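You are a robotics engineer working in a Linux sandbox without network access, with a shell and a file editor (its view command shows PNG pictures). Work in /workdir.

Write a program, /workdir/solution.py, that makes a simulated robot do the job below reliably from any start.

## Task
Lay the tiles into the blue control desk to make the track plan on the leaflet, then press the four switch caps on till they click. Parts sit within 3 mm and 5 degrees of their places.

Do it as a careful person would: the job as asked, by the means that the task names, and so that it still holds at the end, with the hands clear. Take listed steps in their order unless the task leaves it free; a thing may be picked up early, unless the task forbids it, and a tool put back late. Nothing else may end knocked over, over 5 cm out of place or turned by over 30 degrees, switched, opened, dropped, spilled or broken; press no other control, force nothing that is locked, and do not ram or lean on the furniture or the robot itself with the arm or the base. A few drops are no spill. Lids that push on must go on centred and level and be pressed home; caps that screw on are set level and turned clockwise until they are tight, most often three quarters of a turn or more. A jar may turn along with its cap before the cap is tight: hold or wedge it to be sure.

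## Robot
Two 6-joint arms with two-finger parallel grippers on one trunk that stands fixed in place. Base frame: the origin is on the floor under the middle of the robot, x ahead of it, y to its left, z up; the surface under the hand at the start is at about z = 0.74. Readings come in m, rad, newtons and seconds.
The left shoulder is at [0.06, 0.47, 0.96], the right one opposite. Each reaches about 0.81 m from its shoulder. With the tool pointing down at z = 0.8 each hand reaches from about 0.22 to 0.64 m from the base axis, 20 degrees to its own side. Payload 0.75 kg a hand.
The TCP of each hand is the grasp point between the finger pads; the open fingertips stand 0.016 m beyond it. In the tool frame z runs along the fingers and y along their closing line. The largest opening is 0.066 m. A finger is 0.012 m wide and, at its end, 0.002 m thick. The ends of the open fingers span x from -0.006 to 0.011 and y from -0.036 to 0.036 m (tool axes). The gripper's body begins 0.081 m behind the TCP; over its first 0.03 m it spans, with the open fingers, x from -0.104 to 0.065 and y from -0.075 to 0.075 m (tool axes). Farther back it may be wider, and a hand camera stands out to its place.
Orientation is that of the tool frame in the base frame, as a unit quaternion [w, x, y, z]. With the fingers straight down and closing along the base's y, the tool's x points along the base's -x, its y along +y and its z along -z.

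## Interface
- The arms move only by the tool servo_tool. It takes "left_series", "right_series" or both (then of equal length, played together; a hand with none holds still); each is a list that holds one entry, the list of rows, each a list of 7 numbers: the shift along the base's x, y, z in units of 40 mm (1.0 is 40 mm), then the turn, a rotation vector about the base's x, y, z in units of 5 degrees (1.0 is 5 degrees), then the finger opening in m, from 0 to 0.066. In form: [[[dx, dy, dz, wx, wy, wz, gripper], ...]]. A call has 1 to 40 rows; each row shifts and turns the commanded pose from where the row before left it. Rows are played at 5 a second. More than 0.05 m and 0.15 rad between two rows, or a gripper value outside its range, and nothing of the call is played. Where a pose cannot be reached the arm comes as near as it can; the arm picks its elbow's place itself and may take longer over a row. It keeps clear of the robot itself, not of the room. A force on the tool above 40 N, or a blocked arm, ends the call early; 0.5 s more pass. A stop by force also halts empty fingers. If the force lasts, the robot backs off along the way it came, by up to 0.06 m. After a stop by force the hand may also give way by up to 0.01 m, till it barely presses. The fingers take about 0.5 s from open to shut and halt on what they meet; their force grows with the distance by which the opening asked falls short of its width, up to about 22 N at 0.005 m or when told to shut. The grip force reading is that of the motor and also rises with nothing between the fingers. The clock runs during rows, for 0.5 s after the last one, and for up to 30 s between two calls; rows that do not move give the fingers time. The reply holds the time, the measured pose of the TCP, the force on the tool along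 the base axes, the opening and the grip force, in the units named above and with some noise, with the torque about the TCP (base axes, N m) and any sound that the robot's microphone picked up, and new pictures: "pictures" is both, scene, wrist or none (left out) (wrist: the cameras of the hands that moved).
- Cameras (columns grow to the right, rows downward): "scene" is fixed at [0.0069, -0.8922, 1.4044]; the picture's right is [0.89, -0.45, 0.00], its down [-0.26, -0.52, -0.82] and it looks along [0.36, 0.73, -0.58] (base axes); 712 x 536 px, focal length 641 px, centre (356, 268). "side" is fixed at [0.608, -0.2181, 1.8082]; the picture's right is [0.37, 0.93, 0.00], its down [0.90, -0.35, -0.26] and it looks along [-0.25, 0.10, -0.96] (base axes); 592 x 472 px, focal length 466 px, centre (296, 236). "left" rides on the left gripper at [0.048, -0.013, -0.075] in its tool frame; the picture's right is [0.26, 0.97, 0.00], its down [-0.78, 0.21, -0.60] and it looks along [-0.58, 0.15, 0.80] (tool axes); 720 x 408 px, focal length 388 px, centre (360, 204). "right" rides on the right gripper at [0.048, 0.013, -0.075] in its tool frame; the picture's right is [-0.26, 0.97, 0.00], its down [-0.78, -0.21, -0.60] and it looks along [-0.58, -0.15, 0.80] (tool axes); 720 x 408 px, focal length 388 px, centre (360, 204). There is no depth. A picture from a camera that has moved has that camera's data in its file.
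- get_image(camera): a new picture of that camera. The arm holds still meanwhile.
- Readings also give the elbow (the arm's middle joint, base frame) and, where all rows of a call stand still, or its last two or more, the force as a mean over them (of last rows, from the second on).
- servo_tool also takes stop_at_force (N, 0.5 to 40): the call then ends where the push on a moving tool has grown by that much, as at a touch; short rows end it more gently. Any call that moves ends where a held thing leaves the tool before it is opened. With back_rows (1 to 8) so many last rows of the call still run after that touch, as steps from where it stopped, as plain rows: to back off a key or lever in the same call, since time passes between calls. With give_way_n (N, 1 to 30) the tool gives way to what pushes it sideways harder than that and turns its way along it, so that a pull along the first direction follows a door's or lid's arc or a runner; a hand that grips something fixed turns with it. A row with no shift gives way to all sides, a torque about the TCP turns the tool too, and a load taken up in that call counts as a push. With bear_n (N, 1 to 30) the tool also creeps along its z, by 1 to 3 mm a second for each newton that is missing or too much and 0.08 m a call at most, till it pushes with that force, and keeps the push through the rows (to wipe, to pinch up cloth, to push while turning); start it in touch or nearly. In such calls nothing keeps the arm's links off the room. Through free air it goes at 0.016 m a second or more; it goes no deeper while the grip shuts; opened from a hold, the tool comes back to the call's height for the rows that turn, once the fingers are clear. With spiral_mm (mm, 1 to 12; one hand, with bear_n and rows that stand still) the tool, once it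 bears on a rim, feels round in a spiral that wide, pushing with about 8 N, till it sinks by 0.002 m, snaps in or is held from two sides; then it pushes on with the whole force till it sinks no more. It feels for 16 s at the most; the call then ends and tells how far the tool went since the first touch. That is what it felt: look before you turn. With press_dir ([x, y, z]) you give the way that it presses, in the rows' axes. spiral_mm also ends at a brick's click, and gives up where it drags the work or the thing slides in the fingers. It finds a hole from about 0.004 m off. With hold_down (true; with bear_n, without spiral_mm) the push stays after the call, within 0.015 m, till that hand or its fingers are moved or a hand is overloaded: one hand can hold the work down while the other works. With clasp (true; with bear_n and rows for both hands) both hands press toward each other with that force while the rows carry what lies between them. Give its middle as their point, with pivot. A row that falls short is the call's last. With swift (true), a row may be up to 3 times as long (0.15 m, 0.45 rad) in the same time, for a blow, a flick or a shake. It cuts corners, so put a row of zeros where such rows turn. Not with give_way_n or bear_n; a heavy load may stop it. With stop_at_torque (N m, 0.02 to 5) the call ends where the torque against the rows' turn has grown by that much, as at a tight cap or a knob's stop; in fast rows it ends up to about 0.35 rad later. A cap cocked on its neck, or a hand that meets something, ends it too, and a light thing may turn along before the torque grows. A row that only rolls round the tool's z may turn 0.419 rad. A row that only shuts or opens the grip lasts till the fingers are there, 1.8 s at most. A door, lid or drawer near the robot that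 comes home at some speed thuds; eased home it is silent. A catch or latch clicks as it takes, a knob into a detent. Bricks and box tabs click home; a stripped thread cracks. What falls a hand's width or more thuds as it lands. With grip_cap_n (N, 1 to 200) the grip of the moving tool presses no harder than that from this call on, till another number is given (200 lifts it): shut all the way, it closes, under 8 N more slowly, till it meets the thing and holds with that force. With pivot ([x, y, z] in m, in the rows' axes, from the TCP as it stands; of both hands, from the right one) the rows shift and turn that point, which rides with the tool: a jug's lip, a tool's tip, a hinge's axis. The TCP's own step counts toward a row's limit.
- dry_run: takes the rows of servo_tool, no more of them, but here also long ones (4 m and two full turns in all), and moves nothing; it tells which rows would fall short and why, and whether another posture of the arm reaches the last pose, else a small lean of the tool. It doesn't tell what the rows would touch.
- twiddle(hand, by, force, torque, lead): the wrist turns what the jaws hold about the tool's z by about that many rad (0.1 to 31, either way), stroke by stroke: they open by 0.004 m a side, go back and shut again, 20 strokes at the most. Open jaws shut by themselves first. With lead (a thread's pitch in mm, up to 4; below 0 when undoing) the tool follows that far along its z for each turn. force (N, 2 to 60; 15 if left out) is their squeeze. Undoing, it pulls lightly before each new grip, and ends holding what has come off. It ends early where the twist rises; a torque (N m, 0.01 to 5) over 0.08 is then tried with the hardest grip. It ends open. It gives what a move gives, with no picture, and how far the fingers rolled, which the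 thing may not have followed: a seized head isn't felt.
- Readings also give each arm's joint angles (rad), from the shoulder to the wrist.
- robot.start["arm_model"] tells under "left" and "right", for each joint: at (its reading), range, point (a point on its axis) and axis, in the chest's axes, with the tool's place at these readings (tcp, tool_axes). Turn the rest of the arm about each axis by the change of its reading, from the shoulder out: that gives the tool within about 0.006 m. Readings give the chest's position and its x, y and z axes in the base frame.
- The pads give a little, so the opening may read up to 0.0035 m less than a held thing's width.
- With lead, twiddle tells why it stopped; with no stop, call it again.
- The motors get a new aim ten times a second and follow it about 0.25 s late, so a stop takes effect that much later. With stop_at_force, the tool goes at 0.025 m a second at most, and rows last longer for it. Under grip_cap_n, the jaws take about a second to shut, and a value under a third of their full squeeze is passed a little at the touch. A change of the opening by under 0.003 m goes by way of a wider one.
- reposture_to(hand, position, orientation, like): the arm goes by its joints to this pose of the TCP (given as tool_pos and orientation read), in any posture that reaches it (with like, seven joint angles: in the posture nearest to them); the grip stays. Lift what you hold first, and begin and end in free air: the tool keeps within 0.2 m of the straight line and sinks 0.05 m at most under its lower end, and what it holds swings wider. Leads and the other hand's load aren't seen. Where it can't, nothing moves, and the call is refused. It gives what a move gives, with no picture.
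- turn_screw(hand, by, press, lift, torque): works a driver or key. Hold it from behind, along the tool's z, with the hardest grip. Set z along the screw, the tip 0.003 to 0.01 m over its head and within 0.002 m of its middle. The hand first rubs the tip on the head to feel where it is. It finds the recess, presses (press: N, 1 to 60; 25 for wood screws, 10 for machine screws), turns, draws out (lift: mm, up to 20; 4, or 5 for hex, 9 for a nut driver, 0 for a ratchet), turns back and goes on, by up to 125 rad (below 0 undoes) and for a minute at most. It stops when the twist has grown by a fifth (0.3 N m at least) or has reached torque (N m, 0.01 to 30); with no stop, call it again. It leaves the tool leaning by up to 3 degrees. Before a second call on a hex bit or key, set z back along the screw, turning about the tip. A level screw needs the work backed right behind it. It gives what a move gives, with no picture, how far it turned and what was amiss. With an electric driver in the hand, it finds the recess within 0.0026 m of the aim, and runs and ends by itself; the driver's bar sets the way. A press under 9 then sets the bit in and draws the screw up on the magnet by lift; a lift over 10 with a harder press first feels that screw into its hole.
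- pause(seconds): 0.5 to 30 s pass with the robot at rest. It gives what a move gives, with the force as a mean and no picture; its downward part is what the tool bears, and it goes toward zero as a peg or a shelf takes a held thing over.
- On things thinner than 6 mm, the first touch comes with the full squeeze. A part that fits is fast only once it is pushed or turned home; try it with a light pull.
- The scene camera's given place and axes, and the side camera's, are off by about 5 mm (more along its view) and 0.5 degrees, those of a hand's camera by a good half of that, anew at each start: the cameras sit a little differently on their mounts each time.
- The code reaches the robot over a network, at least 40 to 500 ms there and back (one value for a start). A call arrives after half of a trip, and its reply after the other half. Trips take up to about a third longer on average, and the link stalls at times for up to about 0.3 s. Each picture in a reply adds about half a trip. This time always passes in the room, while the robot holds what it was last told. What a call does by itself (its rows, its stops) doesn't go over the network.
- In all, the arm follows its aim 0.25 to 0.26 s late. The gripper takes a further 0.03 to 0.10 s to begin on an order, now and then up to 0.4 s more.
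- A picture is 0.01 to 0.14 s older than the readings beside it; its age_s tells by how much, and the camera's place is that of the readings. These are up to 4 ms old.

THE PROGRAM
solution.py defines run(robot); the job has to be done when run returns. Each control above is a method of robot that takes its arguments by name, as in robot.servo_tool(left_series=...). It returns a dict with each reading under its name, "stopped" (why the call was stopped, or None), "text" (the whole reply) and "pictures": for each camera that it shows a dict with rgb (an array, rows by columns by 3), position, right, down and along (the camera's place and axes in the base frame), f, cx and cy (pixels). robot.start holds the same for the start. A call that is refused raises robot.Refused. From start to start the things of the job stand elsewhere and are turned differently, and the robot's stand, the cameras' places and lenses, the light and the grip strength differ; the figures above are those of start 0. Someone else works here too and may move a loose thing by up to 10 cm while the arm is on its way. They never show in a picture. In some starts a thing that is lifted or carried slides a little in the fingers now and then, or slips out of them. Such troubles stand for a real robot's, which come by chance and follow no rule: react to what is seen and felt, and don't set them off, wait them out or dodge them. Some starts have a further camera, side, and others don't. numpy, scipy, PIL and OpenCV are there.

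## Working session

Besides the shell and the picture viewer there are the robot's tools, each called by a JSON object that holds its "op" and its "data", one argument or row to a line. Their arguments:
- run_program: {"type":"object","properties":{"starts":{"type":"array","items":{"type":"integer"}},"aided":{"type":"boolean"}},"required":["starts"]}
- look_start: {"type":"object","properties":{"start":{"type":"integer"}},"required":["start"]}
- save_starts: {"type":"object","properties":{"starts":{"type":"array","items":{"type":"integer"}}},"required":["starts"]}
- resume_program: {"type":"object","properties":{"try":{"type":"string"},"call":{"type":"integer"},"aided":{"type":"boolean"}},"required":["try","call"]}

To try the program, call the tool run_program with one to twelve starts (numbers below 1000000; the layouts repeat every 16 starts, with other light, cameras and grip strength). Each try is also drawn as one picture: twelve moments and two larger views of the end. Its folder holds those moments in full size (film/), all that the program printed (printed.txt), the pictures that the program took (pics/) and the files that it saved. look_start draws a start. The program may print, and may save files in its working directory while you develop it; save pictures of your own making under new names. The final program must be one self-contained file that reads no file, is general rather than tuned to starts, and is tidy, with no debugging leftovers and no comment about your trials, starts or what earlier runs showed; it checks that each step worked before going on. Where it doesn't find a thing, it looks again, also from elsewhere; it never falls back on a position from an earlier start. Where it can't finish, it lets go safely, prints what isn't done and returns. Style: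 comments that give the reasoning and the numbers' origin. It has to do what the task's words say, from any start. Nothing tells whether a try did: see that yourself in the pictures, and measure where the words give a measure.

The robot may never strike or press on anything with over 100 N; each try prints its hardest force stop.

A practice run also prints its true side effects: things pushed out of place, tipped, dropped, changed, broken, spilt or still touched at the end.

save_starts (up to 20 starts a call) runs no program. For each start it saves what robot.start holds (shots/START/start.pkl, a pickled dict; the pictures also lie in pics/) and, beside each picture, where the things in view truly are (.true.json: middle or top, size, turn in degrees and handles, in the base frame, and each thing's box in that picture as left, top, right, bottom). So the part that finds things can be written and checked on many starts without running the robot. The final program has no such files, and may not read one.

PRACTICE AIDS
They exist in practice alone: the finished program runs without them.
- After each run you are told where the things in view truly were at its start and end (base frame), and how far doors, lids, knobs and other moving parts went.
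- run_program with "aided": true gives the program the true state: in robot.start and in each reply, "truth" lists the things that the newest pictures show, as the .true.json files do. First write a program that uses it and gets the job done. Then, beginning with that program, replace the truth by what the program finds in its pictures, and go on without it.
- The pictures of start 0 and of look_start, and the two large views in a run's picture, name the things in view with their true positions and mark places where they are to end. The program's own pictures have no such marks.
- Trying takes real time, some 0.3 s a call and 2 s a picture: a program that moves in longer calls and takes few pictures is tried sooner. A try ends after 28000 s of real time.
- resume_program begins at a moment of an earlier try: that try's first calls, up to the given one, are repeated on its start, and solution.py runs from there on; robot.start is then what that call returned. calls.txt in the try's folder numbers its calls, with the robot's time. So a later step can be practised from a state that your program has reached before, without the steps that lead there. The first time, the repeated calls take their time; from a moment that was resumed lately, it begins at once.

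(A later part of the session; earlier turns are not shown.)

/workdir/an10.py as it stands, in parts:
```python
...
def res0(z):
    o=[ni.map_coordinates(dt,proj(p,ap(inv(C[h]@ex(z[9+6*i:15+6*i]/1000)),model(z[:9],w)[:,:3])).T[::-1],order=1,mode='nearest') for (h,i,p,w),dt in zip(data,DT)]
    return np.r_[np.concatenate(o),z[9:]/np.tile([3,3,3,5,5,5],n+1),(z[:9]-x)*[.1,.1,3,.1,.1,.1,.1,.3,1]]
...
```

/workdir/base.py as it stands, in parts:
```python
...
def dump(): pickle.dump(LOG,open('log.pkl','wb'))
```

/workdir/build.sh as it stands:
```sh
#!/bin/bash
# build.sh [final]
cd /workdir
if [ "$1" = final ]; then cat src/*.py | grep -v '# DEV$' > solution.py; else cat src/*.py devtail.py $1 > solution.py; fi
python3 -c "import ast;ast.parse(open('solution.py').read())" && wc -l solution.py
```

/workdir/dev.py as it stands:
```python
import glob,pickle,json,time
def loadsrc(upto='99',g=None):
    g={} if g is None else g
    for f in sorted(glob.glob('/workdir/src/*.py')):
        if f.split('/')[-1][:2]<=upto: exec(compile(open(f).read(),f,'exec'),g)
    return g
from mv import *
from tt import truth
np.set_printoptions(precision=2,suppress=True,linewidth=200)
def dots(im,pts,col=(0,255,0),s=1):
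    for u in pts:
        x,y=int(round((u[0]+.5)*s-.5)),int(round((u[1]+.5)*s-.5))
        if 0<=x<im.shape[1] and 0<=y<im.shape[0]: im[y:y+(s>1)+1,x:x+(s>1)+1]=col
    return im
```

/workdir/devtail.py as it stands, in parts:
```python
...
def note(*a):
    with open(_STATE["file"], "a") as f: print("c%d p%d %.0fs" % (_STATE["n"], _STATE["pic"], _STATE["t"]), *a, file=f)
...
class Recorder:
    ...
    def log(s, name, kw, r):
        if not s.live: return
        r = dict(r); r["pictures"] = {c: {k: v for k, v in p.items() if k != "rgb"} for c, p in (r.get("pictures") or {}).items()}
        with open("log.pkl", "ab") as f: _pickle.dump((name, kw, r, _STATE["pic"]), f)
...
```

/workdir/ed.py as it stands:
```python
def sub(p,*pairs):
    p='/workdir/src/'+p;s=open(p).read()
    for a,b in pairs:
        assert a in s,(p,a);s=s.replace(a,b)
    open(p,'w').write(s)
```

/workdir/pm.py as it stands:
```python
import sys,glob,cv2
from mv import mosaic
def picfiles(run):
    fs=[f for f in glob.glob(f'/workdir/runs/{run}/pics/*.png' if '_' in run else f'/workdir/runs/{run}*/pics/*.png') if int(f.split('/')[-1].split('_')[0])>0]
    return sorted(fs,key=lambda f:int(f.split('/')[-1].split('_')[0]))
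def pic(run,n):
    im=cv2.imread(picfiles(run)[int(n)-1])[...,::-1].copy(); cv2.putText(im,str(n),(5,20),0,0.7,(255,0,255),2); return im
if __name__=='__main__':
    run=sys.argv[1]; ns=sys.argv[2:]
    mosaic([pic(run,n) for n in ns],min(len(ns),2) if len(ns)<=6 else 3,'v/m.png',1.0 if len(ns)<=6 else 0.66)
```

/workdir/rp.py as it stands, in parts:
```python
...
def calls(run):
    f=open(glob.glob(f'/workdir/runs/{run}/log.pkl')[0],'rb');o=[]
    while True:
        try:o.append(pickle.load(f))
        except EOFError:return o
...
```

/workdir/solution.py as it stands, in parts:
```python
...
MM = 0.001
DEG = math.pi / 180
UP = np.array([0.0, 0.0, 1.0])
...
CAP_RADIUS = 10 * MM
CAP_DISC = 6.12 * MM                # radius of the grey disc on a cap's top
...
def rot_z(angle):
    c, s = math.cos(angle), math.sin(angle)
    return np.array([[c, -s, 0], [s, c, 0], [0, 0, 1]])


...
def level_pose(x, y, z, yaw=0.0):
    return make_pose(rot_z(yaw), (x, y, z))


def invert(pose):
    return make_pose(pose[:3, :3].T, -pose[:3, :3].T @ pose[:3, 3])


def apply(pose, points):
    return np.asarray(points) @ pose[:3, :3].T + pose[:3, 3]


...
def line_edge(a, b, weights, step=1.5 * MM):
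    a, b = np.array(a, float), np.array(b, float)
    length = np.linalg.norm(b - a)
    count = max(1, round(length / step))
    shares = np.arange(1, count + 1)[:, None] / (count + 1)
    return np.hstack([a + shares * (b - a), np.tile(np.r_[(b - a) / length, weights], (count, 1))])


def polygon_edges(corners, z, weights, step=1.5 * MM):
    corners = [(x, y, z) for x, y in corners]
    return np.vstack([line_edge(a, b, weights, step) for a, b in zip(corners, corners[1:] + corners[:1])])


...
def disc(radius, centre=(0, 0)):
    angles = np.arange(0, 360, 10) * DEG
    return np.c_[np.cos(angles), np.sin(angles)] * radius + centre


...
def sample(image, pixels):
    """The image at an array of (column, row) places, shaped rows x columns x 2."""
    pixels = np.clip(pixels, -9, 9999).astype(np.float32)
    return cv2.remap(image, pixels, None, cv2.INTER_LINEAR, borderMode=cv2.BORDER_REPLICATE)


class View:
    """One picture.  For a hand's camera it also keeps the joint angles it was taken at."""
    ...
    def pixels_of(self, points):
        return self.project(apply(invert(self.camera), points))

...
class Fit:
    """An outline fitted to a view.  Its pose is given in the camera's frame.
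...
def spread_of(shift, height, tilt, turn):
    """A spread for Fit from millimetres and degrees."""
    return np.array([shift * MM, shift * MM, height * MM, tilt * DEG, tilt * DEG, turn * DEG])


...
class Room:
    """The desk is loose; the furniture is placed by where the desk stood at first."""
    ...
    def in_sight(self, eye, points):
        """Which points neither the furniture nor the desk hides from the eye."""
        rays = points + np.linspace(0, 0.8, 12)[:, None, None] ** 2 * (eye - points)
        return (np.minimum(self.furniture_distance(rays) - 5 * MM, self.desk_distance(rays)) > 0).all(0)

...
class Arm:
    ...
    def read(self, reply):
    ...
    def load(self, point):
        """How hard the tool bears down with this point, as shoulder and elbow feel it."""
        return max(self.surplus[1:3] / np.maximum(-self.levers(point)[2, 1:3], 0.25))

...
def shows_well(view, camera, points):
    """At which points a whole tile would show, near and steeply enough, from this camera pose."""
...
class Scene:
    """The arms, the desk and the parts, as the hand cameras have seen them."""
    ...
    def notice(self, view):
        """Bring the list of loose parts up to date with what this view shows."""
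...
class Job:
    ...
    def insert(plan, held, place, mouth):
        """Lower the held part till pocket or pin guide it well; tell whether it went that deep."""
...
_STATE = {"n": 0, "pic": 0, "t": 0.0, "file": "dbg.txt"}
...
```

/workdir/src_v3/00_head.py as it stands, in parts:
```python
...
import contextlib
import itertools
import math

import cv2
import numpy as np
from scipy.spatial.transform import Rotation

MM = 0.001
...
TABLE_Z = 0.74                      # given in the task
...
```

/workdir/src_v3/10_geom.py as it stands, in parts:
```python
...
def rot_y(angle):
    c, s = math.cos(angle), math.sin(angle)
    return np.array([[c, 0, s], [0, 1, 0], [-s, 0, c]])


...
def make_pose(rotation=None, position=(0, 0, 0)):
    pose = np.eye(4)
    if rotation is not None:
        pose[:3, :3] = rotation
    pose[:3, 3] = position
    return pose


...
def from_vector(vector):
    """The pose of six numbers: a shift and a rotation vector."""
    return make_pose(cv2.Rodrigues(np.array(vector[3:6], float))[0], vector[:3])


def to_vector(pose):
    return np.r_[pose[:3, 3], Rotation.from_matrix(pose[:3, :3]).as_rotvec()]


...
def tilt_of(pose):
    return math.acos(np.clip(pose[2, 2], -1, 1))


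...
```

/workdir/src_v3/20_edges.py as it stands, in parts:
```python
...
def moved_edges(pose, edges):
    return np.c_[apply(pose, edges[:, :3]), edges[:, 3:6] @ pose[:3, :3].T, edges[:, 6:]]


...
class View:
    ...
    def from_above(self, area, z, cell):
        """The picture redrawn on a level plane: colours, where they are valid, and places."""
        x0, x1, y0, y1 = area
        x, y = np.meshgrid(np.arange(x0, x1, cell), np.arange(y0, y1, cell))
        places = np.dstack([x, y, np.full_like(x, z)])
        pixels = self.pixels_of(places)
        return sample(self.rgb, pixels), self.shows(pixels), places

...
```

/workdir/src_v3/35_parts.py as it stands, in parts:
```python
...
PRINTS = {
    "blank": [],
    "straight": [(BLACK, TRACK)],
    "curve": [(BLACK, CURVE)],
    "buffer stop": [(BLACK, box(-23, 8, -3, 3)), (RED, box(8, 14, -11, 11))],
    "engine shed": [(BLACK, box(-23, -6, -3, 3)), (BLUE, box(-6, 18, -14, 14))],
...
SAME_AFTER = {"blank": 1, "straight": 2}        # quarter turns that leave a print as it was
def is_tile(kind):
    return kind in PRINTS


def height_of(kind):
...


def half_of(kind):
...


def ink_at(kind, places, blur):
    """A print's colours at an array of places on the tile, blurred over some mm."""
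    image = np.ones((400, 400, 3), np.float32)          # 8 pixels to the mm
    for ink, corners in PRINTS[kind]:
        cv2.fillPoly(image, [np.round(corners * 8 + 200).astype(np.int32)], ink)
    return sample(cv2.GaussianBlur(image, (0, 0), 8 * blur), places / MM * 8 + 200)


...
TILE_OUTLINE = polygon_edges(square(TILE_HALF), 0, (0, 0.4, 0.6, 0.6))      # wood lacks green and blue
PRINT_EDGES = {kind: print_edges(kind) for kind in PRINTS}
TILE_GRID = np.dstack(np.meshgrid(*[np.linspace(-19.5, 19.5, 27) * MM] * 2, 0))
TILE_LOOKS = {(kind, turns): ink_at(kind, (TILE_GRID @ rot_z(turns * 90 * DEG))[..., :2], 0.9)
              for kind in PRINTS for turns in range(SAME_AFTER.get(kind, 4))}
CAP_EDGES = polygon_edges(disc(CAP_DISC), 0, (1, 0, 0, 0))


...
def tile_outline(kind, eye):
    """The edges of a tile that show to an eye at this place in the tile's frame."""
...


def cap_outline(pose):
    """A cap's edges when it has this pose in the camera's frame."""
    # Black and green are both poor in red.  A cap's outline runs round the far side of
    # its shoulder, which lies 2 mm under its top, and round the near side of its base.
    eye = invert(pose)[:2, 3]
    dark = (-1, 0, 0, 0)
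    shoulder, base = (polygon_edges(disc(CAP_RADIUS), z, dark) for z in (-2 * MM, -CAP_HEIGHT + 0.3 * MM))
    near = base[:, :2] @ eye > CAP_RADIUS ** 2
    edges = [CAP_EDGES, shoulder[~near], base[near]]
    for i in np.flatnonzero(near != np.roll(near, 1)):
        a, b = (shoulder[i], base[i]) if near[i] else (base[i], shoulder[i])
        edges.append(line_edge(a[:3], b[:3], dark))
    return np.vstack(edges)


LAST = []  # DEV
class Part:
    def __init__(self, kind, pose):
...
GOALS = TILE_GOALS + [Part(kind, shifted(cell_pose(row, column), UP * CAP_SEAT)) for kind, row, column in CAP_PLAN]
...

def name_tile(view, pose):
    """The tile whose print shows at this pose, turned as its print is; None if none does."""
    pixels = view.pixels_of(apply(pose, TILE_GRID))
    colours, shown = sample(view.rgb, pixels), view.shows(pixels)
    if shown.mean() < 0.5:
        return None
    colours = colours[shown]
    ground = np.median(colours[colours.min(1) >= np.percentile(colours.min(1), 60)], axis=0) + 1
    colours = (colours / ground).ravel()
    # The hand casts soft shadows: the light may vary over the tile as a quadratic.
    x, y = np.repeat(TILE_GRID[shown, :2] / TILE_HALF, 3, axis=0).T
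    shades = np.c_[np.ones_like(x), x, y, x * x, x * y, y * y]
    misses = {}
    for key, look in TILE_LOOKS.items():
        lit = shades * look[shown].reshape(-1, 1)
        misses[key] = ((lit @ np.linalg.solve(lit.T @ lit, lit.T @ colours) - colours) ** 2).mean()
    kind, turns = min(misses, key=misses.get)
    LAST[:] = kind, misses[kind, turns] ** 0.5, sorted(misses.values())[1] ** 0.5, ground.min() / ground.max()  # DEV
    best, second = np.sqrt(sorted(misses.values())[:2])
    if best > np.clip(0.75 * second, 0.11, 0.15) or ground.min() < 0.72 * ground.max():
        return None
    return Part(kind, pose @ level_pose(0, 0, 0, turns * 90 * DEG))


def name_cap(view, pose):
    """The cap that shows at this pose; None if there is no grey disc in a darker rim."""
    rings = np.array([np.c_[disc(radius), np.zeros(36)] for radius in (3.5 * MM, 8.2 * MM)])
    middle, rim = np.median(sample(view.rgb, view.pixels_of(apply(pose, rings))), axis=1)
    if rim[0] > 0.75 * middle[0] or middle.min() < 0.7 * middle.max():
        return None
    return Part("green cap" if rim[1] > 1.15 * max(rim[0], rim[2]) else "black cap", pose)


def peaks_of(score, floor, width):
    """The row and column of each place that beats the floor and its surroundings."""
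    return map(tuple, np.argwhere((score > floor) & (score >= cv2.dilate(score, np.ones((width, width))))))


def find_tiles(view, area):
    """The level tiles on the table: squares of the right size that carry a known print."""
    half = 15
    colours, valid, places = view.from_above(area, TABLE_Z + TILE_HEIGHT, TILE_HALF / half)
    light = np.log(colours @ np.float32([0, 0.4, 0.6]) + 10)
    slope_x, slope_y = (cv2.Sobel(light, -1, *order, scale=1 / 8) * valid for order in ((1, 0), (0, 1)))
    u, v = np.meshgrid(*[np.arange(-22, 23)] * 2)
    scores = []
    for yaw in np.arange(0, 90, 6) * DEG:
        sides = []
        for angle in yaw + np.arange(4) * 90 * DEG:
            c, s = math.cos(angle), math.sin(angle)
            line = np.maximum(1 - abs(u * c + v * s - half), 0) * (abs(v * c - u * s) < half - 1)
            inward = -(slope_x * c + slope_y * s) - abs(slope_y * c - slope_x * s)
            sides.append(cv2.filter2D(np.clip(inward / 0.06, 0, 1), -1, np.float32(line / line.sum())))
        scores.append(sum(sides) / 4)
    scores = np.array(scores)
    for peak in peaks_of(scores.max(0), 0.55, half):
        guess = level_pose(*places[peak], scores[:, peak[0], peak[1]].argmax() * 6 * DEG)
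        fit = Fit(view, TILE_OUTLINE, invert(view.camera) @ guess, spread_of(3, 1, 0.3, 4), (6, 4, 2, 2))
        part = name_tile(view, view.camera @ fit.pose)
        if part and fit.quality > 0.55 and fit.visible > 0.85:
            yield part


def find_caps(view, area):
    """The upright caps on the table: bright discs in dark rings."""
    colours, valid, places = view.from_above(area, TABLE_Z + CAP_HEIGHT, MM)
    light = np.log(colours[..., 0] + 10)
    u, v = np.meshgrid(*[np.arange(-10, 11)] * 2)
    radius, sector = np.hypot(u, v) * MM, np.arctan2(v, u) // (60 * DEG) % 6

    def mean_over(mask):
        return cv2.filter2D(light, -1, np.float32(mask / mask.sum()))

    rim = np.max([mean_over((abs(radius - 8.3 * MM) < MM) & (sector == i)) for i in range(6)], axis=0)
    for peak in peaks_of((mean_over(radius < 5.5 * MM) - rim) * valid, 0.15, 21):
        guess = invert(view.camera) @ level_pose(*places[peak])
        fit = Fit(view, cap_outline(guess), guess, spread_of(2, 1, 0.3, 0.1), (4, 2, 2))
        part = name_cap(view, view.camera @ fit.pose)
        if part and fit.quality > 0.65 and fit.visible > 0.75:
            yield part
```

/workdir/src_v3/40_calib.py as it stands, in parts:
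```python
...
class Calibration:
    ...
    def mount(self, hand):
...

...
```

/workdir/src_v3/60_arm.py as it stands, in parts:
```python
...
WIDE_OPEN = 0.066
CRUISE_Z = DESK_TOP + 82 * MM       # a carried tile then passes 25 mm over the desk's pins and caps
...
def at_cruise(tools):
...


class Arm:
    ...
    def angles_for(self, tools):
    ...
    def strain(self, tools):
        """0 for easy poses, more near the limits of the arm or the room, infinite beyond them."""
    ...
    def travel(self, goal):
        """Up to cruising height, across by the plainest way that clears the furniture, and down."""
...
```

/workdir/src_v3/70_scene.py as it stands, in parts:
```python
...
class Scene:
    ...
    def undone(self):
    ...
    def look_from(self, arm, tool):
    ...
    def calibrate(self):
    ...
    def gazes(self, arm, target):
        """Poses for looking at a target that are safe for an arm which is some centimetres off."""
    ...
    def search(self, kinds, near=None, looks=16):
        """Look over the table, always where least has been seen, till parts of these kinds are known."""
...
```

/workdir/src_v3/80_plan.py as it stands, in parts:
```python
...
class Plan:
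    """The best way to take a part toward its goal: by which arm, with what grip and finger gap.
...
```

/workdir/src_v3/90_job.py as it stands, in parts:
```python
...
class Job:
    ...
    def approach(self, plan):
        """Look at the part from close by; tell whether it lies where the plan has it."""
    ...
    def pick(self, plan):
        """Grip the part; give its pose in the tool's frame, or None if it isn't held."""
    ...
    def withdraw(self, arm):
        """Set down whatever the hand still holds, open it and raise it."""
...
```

```bash
cd /workdir && cat > /tmp/e1.py <<'E'
import sys; sys.path.insert(0,'/workdir')
from ed import sub
import re
s=open('/workdir/src/35_parts.py').read()
def between(a,b): return s[s.index(a):s.index(b)] if b else s[s.index(a):]
sub('35_parts.py',
(between('TILE_LOOKS = ','CAP_EDGES = '),
'''# Each print in each turn, also as faint as glare can make it.  The blank comes first.
TILE_NAMES = [(kind, turns, contrast) for kind in PRINTS for turns in range(SAME_AFTER.get(kind, 4))
              for contrast in (1.05, 0.8, 0.6, 0.4)]
TILE_LOOKS = np.array([1 + (ink_at(kind, (TILE_GRID @ rot_z(turns * 90 * DEG))[..., :2], 0.9) - 1.0) * contrast
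                       for kind, turns, contrast in TILE_NAMES], float)
'''),
('''CAP_EDGES = polygon_edges(disc(CAP_DISC), 0, (1, 0, 0, 0))
''','''CAP_EDGES = polygon_edges(disc(CAP_DISC), 0, (1, 0, 0, 0))      # black and green are both poor in red
CAP_RIMS = np.array([(x, y, z) for x, y in disc(CAP_RADIUS) for z in (-2 * MM, -15.7 * MM)])    # shoulder and base
'''),
(between('def cap_outline','LAST = []'),
'''def cap_outline(eye):
    """The edges of a cap that show to an eye at this place in the cap's frame."""
    rays, across = CAP_RIMS - eye, np.cross(UP, eye) + 1e-9
    seen = np.c_[rays @ across, rays @ np.cross(eye, across)] / -(rays @ eye)[:, None]
    hull = CAP_RIMS[cv2.convexHull(np.float32(seen), returnPoints=False)[:, 0]]
    return np.vstack([line_edge(a, b, (-1, 0, 0, 0)) for a, b in zip(hull, np.roll(hull, -1, axis=0))]
                     + [CAP_EDGES] * top_shows(eye))


def outline(kind, eye):
    return tile_outline(kind, eye) if is_tile(kind) else cap_outline(eye)


def top_shows(eye):
    return bool(eye[2] > 0.35 * np.linalg.norm(eye))


'''),
(between('    misses = {}\n','def name_cap'),
'''    looks = TILE_LOOKS[:, shown].reshape(len(TILE_LOOKS), -1)
    normal = np.tensordot(looks ** 2, shades[:, None] * shades[..., None], 1)
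    light = np.linalg.solve(normal, (looks * colours @ shades)[..., None])[..., 0] @ shades.T
    misses = np.sqrt(((looks * light - colours) ** 2).mean(1))
    # A true print explains over a third of what the blank misses, and a true blank misses under 7 %.
    best = misses.argmin() if misses.min() < 0.65 * misses[0] else 0
    LAST[:] = TILE_NAMES[best][0], misses.min(), misses[0], ground.min() / ground.max()  # DEV
    if misses[best] > (0.15 if best else 0.07) or not is_grey(ground):
        return None
    kind, turns, _ = TILE_NAMES[best]
    return Part(kind, pose @ level_pose(0, 0, 0, turns * 90 * DEG))


'''),
('''def name_tile(view, pose):''','''def is_grey(colour):
    return colour.min() > 0.72 * colour.max()


def cap_of(colour):
    return "green cap" if colour[1] > 1.15 * max(colour[0], colour[2]) else "black cap"


def ring_colour(view, pose, radius, z=0.0):
    ring = np.array([[(x, y, z) for x, y in disc(radius)]])
    return np.median(sample(view.rgb, view.pixels_of(apply(pose, ring)))[0], axis=0)


def name_tile(view, pose):'''),
(between('    rings = np.array([np.c_[disc(radius)','def peaks_of'),
'''    middle, rim = ring_colour(view, pose, 3.5 * MM), ring_colour(view, pose, 8.2 * MM)
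    return Part(cap_of(rim), pose) if rim[0] < 0.75 * middle[0] and is_grey(middle) else None


def confirm(view, kind, fit):
    """The part's pose if the fit is good and the colours there are of this kind; else None."""
    pose = view.camera @ fit.pose
    if top_shows(invert(fit.pose)[:3, 3]):
        part = (name_tile if is_tile(kind) else name_cap)(view, pose)
        return part.pose if fit.quality > 0.62 and part and part.kind == kind else None
    body = ring_colour(view, pose, 0.6 * half_of(kind), -height_of(kind) / 2)
    return pose if fit.quality > 0.7 and (is_grey(body) if is_tile(kind) else cap_of(body) == kind) else None


'''),
(between('        part = name_tile(view, view.camera @ fit.pose)\n','def find_caps'),
'''        part = fit.quality > 0.5 and fit.visible > 0.85 and name_tile(view, view.camera @ fit.pose)
        if part:
            edges = np.vstack([TILE_OUTLINE, PRINT_EDGES[part.kind]])
            fit = Fit(view, edges, invert(view.camera) @ part.pose, spread_of(2, 1, 0.3, 2), (3, 2, 2))
            part.q = fit.quality  # DEV
            if fit.quality > QMIN:
                part.pose = view.camera @ fit.pose
                yield part


'''),
('cap_outline(guess), guess','cap_outline(invert(guess)[:3, 3]), guess'),
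('LAST = []  # DEV\n','LAST = []; QMIN = 0.0  # DEV\n'),
)
E
python3 /tmp/e1.py && ./build.sh && cat > nv.py <<'E'
import pickle,glob,numpy as np,cv2,sys,time
exec(open('/workdir/solution.py').read()); _STATE['file']='/tmp/dbg_nv.txt'; open('/tmp/dbg_nv.txt','w')
def cases(pat='*'): return [c for f in sorted(glob.glob(f'/workdir/v/notice_{pat}.pkl')) for c in pickle.load(open(f,'rb'))]
def mkview(c):
    rgb=cv2.imread(c['file'])[...,::-1].copy(); R=c['camera']
    v=View(dict(rgb=rgb,f=c['f'],cx=c['c'][0]+.5,cy=c['c'][1]+.5,right=R[:3,0],down=R[:3,1],along=R[:3,2],position=R[:3,3]))
    v.clear=np.unpackbits(c['clear'])[:v.clear.size].reshape(v.clear.shape).copy(); return v
def mkscene(c):
    s=Scene.__new__(Scene); s.room=Room(); s.room.__dict__.update(c['room']); s.loose=[Part(*p) for p in c['loose']]; s.fitted=[Part(*p) for p in c['fitted']]; return s
def tname(t): return t['name'].replace(' tile','').replace(' switch','')
E
cat > t45.py <<'E'
from nv import *
res=[]
C=cases(); C=[c for c in C if not (c['run']=='012_start13' and c['p']>130)][int(sys.argv[1])::2]
for c in C:
    v=mkview(c); s=mkscene(c); s.loose=[]; s.notice(v)
    T=[t for t in c['truth'] if t['centre'][2]<.755 and (t['name'].endswith('tile') or t['name'].endswith('cap'))]
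    for p in s.loose:
        ok=any(tname(t)==p.kind and np.linalg.norm(p.pose[:2,3]-t['centre'][:2])<.02 for t in T)
        res.append(('tp' if ok else 'fp',c['run'],c['p'],p.kind,getattr(p,'q',0),v.pixels_of(p.pose[:3,3]).round()))
    for t in T:
        top=np.array(t['centre'])+UP*t['size'][2]/2
        if shows_well(v,v.camera,top[None])[0] and s.room.in_sight(v.camera[:3,3],top[None])[0] and not any(tname(t)==p.kind and np.linalg.norm(p.pose[:2,3]-t['centre'][:2])<.02 for p in s.loose):
            res.append(('fn',c['run'],c['p'],tname(t),0,v.pixels_of(top).round()))
pickle.dump(res,open(f'/tmp/res{sys.argv[1]}.pkl','wb'))
E
cat > t46.py <<'E'
import pickle,numpy as np
R=pickle.load(open('/tmp/res0.pkl','rb'))+pickle.load(open('/tmp/res1.pkl','rb'))
q=np.array([r[4] for r in R if r[0]=='tp' and 'cap' not in r[3]]); print('tp',len(q),np.percentile(q,[0,.5,1,2,5,10,50]).round(2), 'blank',np.sort([r[4] for r in R if r[0]=='tp' and r[3]=='blank'])[:8].round(2),'caps',sum(r[0]=='tp' and 'cap' in r[3] for r in R))
for k in ('fp','fn'):
    X=[r for r in R if r[0]==k]; print(k,len(X),'; '.join('%s p%d %s %.2f %s'%(r[1][2:].replace('_start','/'),*r[2:]) for r in X[:30]))
E
export OMP_NUM_THREADS=1 OPENBLAS_NUM_THREADS=1; time (python3 t45.py 0 & python3 t45.py 1; wait); python3 t46.py
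```

```text
1847 solution.py
tp 815 [0.82 0.84 0.88 0.94 0.97 0.97 0.99] blank [0.82 0.83 0.83 0.83 0.84 0.84 0.87 0.88] caps 378
fp 10 2/0 p14 blank 0.56 [581. 135.]; 2/10 p26 platform 0.45 [307. 197.]; 2/11 p100 points 0.89 [470. 320.]; 2/4 p5 buffer stop 0.74 [499. 320.]; 2/5 p22 straight 0.76 [ 32. 181.]; 4/14 p26 blank 0.68 [308. 110.]; 2/3 p13 buffer stop 0.66 [451. 236.]; 2/5 p15 blank 0.56 [621. 118.]; 4/14 p25 blank 0.76 [305. 184.]; 4/14 p122 blank 0.71 [471.  57.]
fn 1 2/4 p5 buffer stop 0.00 [479. 337.]
real	1m54.393s
user	3m37.317s
sys	0m3.312s
```

```bash
cd /workdir && cat > /tmp/e2.py <<'E'
import sys; sys.path.insert(0,'/workdir')
from ed import sub
sub('35_parts.py',('LAST = []; QMIN = 0.0  # DEV\n','LAST = []  # DEV\n'),('            part.q = fit.quality  # DEV\n',''),('> QMIN','> 0.78'))
open('/workdir/src/35_parts.py','a').write('''

@functools.cache
def sketches(kind):
    """A part from all sides, some 12 degrees apart, as it shows to an eye straight above it.

    Gives its rotations and, for each, 40 samples of its edges round its middle.
    """
    rotations, samples = [], []
    for i in range(300):
        side = rot_y(math.acos(1 - (i + 0.5) / 150)) @ rot_z(i * 137.5 * DEG)       # a sunflower's even spiral
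        edges = outline(kind, side[2] * 0.25)
        edges = edges[np.linspace(0, len(edges) - 1, 40).astype(int)]
        for yaw in range(0, 360, 10) if is_tile(kind) else [i * 137.5]:
            rotations.append(rot_z(yaw * DEG) @ side)
            samples.append(moved_edges(make_pose(rotations[-1], -rotations[-1] @ middle_of(kind)), edges))
    return np.array(rotations), np.array(samples)


def find_tumbled(view, kind, centre):
    """Fits, the best first, of a part that lies in any way within 6 cm of a point."""
    cell, reach = half_of(kind) / 11, 28            # no sample lies farther out than that many cells
    margin = 0.06 + reach * cell
    colours, valid, places = view.from_above(np.repeat(centre[:2], 2) + [-margin, margin] * 2, centre[2], cell)
    light = np.log(colours @ np.float32([0, 0.4, 0.6] if is_tile(kind) else [1, 0, 0]) + 10)
    slope_x, slope_y = (cv2.Sobel(light, -1, *order, scale=1 / 8) * valid for order in ((1, 0), (0, 1)))
    # How strong an edge there is near each place: for 24 directions, then for 12 with either side brighter.
    maps = [cv2.dilate(np.clip((slope_y * c - slope_x * s - abs(slope_x * c + slope_y * s)) / 0.06, 0, 1), None)
            for c, s in ((math.cos(angle), math.sin(angle)) for angle in np.arange(24) * 15 * DEG)]
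    maps = np.uint8(np.round(6 * np.r_[maps, np.maximum(maps[:12], maps[12:])]))
    windows = sliding_window_view(maps, np.subtract(light.shape, 2 * reach), axis=(1, 2))[..., ::2, ::2].copy()
    places = places[reach:-reach:2, reach:-reach:2]

    rotations, samples = sketches(kind)
    ray = view.camera[:3, 3] - centre
    facing = Rotation.align_vectors([ray], [UP])[0].as_matrix()
    flatten = (facing - np.outer(ray, facing[2]) / ray[2])[:2].T        # along the ray onto the level plane
    along = samples[..., 3:6] @ flatten
    layer = np.round(np.arctan2(along[..., 1], along[..., 0]) / (15 * DEG)).astype(int) % 24
    layer = np.where(samples[..., 9] > 0, 24 + layer % 12, layer)
    fits = []
    for size in (0.93, 1.02, 1.12):                 # it may lie lower or higher than the point
        offsets = samples[..., :3] @ flatten * size
        steps = np.clip(np.round(offsets / cell).astype(int), -reach, reach) + reach
        scores = sum(windows[layer[:, i], steps[:, i, 1], steps[:, i, 0]] for i in range(40))
        for row, column in peaks_of(scores.max(0) / 240, 0.6, 3):
            for best in np.argsort(scores[:, row, column])[-3:]:
                guess = to_vector(invert(view.camera) @ make_pose(facing, places[row, column]))
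                pixels = view.pixels_of(places[row, column] + np.c_[offsets[best], np.zeros(40)])
                turn, shift = cv2.solvePnPRefineLM(samples[best, :, :3].copy(), (pixels - view.centre) / view.focal,
                                                   np.eye(3), None, guess[3:, None].copy(), guess[:3, None].copy())
                guess = from_vector(np.r_[shift, turn][:, 0]) @ make_pose(rotations[best], -rotations[best] @ middle_of(kind))
                fits.append(Fit(view, outline(kind, invert(guess)[:3, 3]), guess, spread_of(8, 8, 10, 6), (7, 4, 3, 2)))
                fits[-1].score = scores[best, row, column] / 240  # DEV
    return sorted(fits, key=lambda fit: -fit.quality * min(fit.visible, 0.8))
''')
sub('35_parts.py',('''def ink_at(''','''def middle_of(kind):
    return -UP * height_of(kind) / 2


def ink_at('''))
sub('00_head.py',('import itertools\n','import functools\nimport itertools\n'),('import numpy as np\n','import numpy as np\nfrom numpy.lib.stride_tricks import sliding_window_view\n'))
E
python3 /tmp/e2.py && ./build.sh && cat >> nv.py <<'E'
def draw(img,v,kind,pose,col,k=1):
    e=outline(kind,invert(invert(v.camera)@pose)[:3,3])
    for p in v.pixels_of(apply(pose,e[:,:3])): cv2.circle(img,(int((p[0]+.5)*k),int((p[1]+.5)*k)),0 if k==1 else 1,col,-1)
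E
cat > t47.py <<'E'
from nv import *
C=[c for c in cases('012_start11') if any(t['tilt']>10 and 'tile' in t['name'] for t in c['truth'])]
ims=[]
for c in C:
    v=mkview(c); t=[t for t in c['truth'] if t['tilt']>10 and 'tile' in t['name']][0]; mid=np.array(t['centre'])
    if not shows_well(v,v.camera,mid[None])[0]: continue
    t0=time.time(); F=find_tumbled(v,tname(t),np.r_[mid[:2]+(.03,-.04),.762])
    print(c['p'],tname(t),t['tilt'],len(F),'%.1fs'%(time.time()-t0))
    img=cv2.imread(c['file'])
    for i,f in enumerate(F[:4]):
        P=v.camera@f.pose; print('   s %.2f q %.2f'%(f.score,f.quality),(apply(P,middle_of(tname(t)))-mid)*1000,'%.0f'%(tilt_of(P)/DEG),confirm(v,tname(t),f) is not None)
    draw(img,v,tname(t),v.camera@F[0].pose,(0,0,255)); ims.append(img)
    if len(ims)==4: break
cv2.imwrite('v/m.png',np.vstack([np.hstack(ims[:2]),np.hstack(ims[2:4])]))
E
python3 t47.py
```

```text
1907 solution.py
55 points 49 357 2.4s
   s 0.97 q 0.77 [28.8 10.2 51.6] 173 True
   s 0.95 q 0.65 [29.5 -0.1 37.5] 154 False
   s 0.92 q 0.65 [ 40.9 -18.4   1.4] 154 False
   s 0.97 q 0.63 [29.8 -0.4 37.1] 153 False
56 points 49 423 2.4s
   s 0.92 q 0.76 [-6.   8.3 -0.4] 120 True
   s 0.93 q 0.76 [-5.3  7.9  1.4] 120 True
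   s 0.91 q 0.75 [-5.3  7.8  1.6] 120 True
   s 0.92 q 0.72 [-5.   7.9  1.9] 119 True
84 points 49 150 1.0s
   s 0.80 q 0.73 [ 40.    1.9 -40.3] 100 True
   s 0.74 q 0.67 [ 39.    1.4 -34.2] 100 False
   s 0.90 q 0.65 [ 13.6   1.5 -20.4] 80 False
   s 0.77 q 0.65 [ 41.3   7.7 -39.4] 100 False
100 points 49 273 1.6s
   s 0.83 q 0.73 [ 2.5 12.3 -0.5] 92 True
   s 0.92 q 0.67 [-3.6  3.4 10.4] 157 False
   s 0.83 q 0.66 [ -4.6   0.9 -19.4] 111 False
   s 0.79 q 0.66 [ 68.3 -47.2 -58.1] 81 False
```

View /workdir/v/m.png

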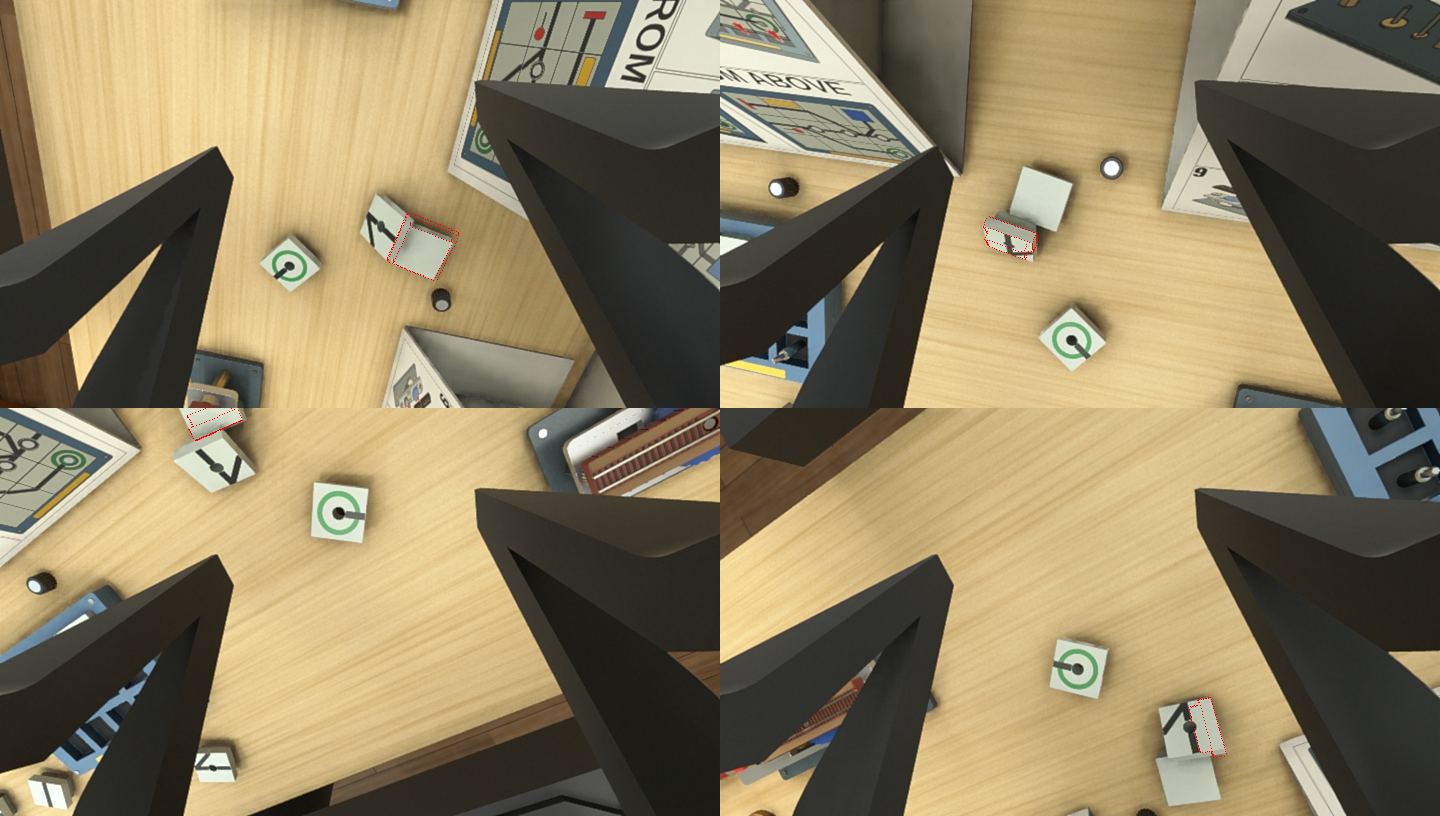

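```bash
cd /workdir && python3 - <<'E'
from rp import *
for run in ('014_start7','012_start6','012_start11'):
    C=calls(run)
    for i,(n,k,r,p) in enumerate(C):
        if r.get('stopped') and 'left the tool' in r['stopped']:
            h='left' if 'left_series' in k else 'right'
            rows=np.array(k[h+'_series'][0])
            print(run,i,r['stopped'][:40],len(rows),np.round(C[i-1][2][h+'_tool_pos'],3),np.round(r[h+'_tool_pos'],3),[l for l in r['text'].split('\n') if 'heard' in l])
E
cat > x20.py <<'E'

def main(robot):
    import pickle
    job = Job(robot); scene = job.scene
    seed = int(abs(robot.start["right_tool_pos"][0]) * 1e4) + int(abs(robot.start["left_tool_pos"][1]) * 1e4)
    rnd = np.random.default_rng(seed)
    scene.calibrate(); scene.search([g.kind for g in GOALS])
    laid = [0, 0, 5, 8, 12][seed % 5]
    note("LAID", laid)
    for goal in GOALS[:laid]: job.fit(goal)
    out = []
    for k in range(16 if laid < 8 else 10):
        goals = [g for g in scene.undone() if any(p.kind == g.kind for p in scene.loose)]
        caps = [g for g in goals if not is_tile(g.kind)]
        if not goals: break
        goal = rnd.choice(caps if caps and rnd.random() < 0.3 else goals)
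        part = rnd.choice([p for p in scene.loose if p.kind == goal.kind])
        plan = Plan(scene, part, goal, lambda s: 0)
        arm = plan.arm
        try:
            if plan.total > 9 or not job.approach(plan): continue
            held = job.pick(plan)
            if held is None: continue
            mode = rnd.random()
            tool = None
            for _ in range(200):
                if mode < 0.5 or not scene.loose: spot = apply(scene.desk, (rnd.uniform(-.125, .125), rnd.uniform(-.1, .05), 0))
                elif mode < 0.85: spot = rnd.choice(scene.loose).pose[:3, 3] + rnd.uniform(-.03, .03, 3)
                else: spot = arm.tool[:3, 3] + rnd.uniform(-.05, .05, 3)
                t = make_pose(rot_z(rnd.uniform(-.5, .5)) @ arm.tool[:3, :3], (spot[0], spot[1], CRUISE_Z))
                if arm.strain(t) < 1 and apply(invert(scene.desk), spot)[1] > -.15: tool = t; break
            if tool is None: tool = at_cruise(arm.tool)
            arm.travel(tool)
            step = np.r_[rnd.uniform(-1, 1, 2) * 0.012, 0, 0, 0, 0]
            rows = [[*(step[:3] / .04), 0, 0, 0, w] for w in (0, .066, .066)]
            rows = [[*(-2 * step[:3] / .04), 0, 0, 0, 0]] + rows + [[*(-step[:3] / .04), 0, 0, 0, .066]]
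            arm.read(robot.servo_tool(**{arm.hand + "_series": [rows]})); arm.opening = WIDE_OPEN
            target = np.r_[tool[:2, 3], TABLE_Z + .02]
            tools = scene.gazes(arm, target)
            eyes = (tools @ scene.calibration.mount(arm.hand))[:, :3, 3] - target
            costs = np.linalg.norm(eyes[:, :2], axis=1) + np.linalg.norm(eyes, axis=1) + 0.03 * abs(arm.angles_for(tools) - arm.q).sum(1)
            for j in range(min(3, len(tools))):
                c = costs.argmin(); costs[np.linalg.norm((eyes - eyes[c])[:, :2], axis=1) < 0.09] += 1
                view = scene.look_from(arm, tools[c])
                out.append(dict(k=k, kind=goal.kind, near=tool, n=_STATE["n"], p=_STATE["pic"], camera=view.camera, clear=np.packbits(view.clear), f=view.focal, c=view.centre, room=dict(scene.room.__dict__), loose=[(p.kind, p.pose) for p in scene.loose], fitted=[(p.kind, p.pose) for p in scene.fitted]))
                pickle.dump(out, open("drops.pkl", "wb"))
                scene.notice(view)
            note("DROP", k, goal.kind, tool[:3, 3] * 1000, "mode %.2f" % mode)
        except Halted:
            note("HALTED")
            with contextlib.suppress(Halted): job.withdraw(arm)
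E
./build.sh x20.py; python3 - <<'E'
import pickle
print([(s,[0,0,5,8,12][(int(abs(r["right_tool_pos"][0])*1e4)+int(abs(r["left_tool_pos"][1])*1e4))%5]) for s in range(16) for r in [pickle.load(open(f'/workdir/shots/{s}/start.pkl','rb'))]])
E
```

```text
014_start7 436 stopped in row 8 (right hand): the held  10 [ 0.26 -0.04  0.77] [ 0.34 -0.04  0.84] []
012_start6 62 stopped in row 4 (right hand): the held  4 [0.34 0.09 0.84] [0.34 0.08 0.81] []
012_start11 275 stopped in row 10 (right hand): the held 18 [ 0.51 -0.55  0.77] [ 0.55 -0.39  0.84] []
1958 solution.py
[(0, 8), (1, 5), (2, 5), (3, 5), (4, 0), (5, 0), (6, 0), (7, 12), (8, 0), (9, 5), (10, 12), (11, 0), (12, 12), (13, 0), (14, 12), (15, 8)]
```

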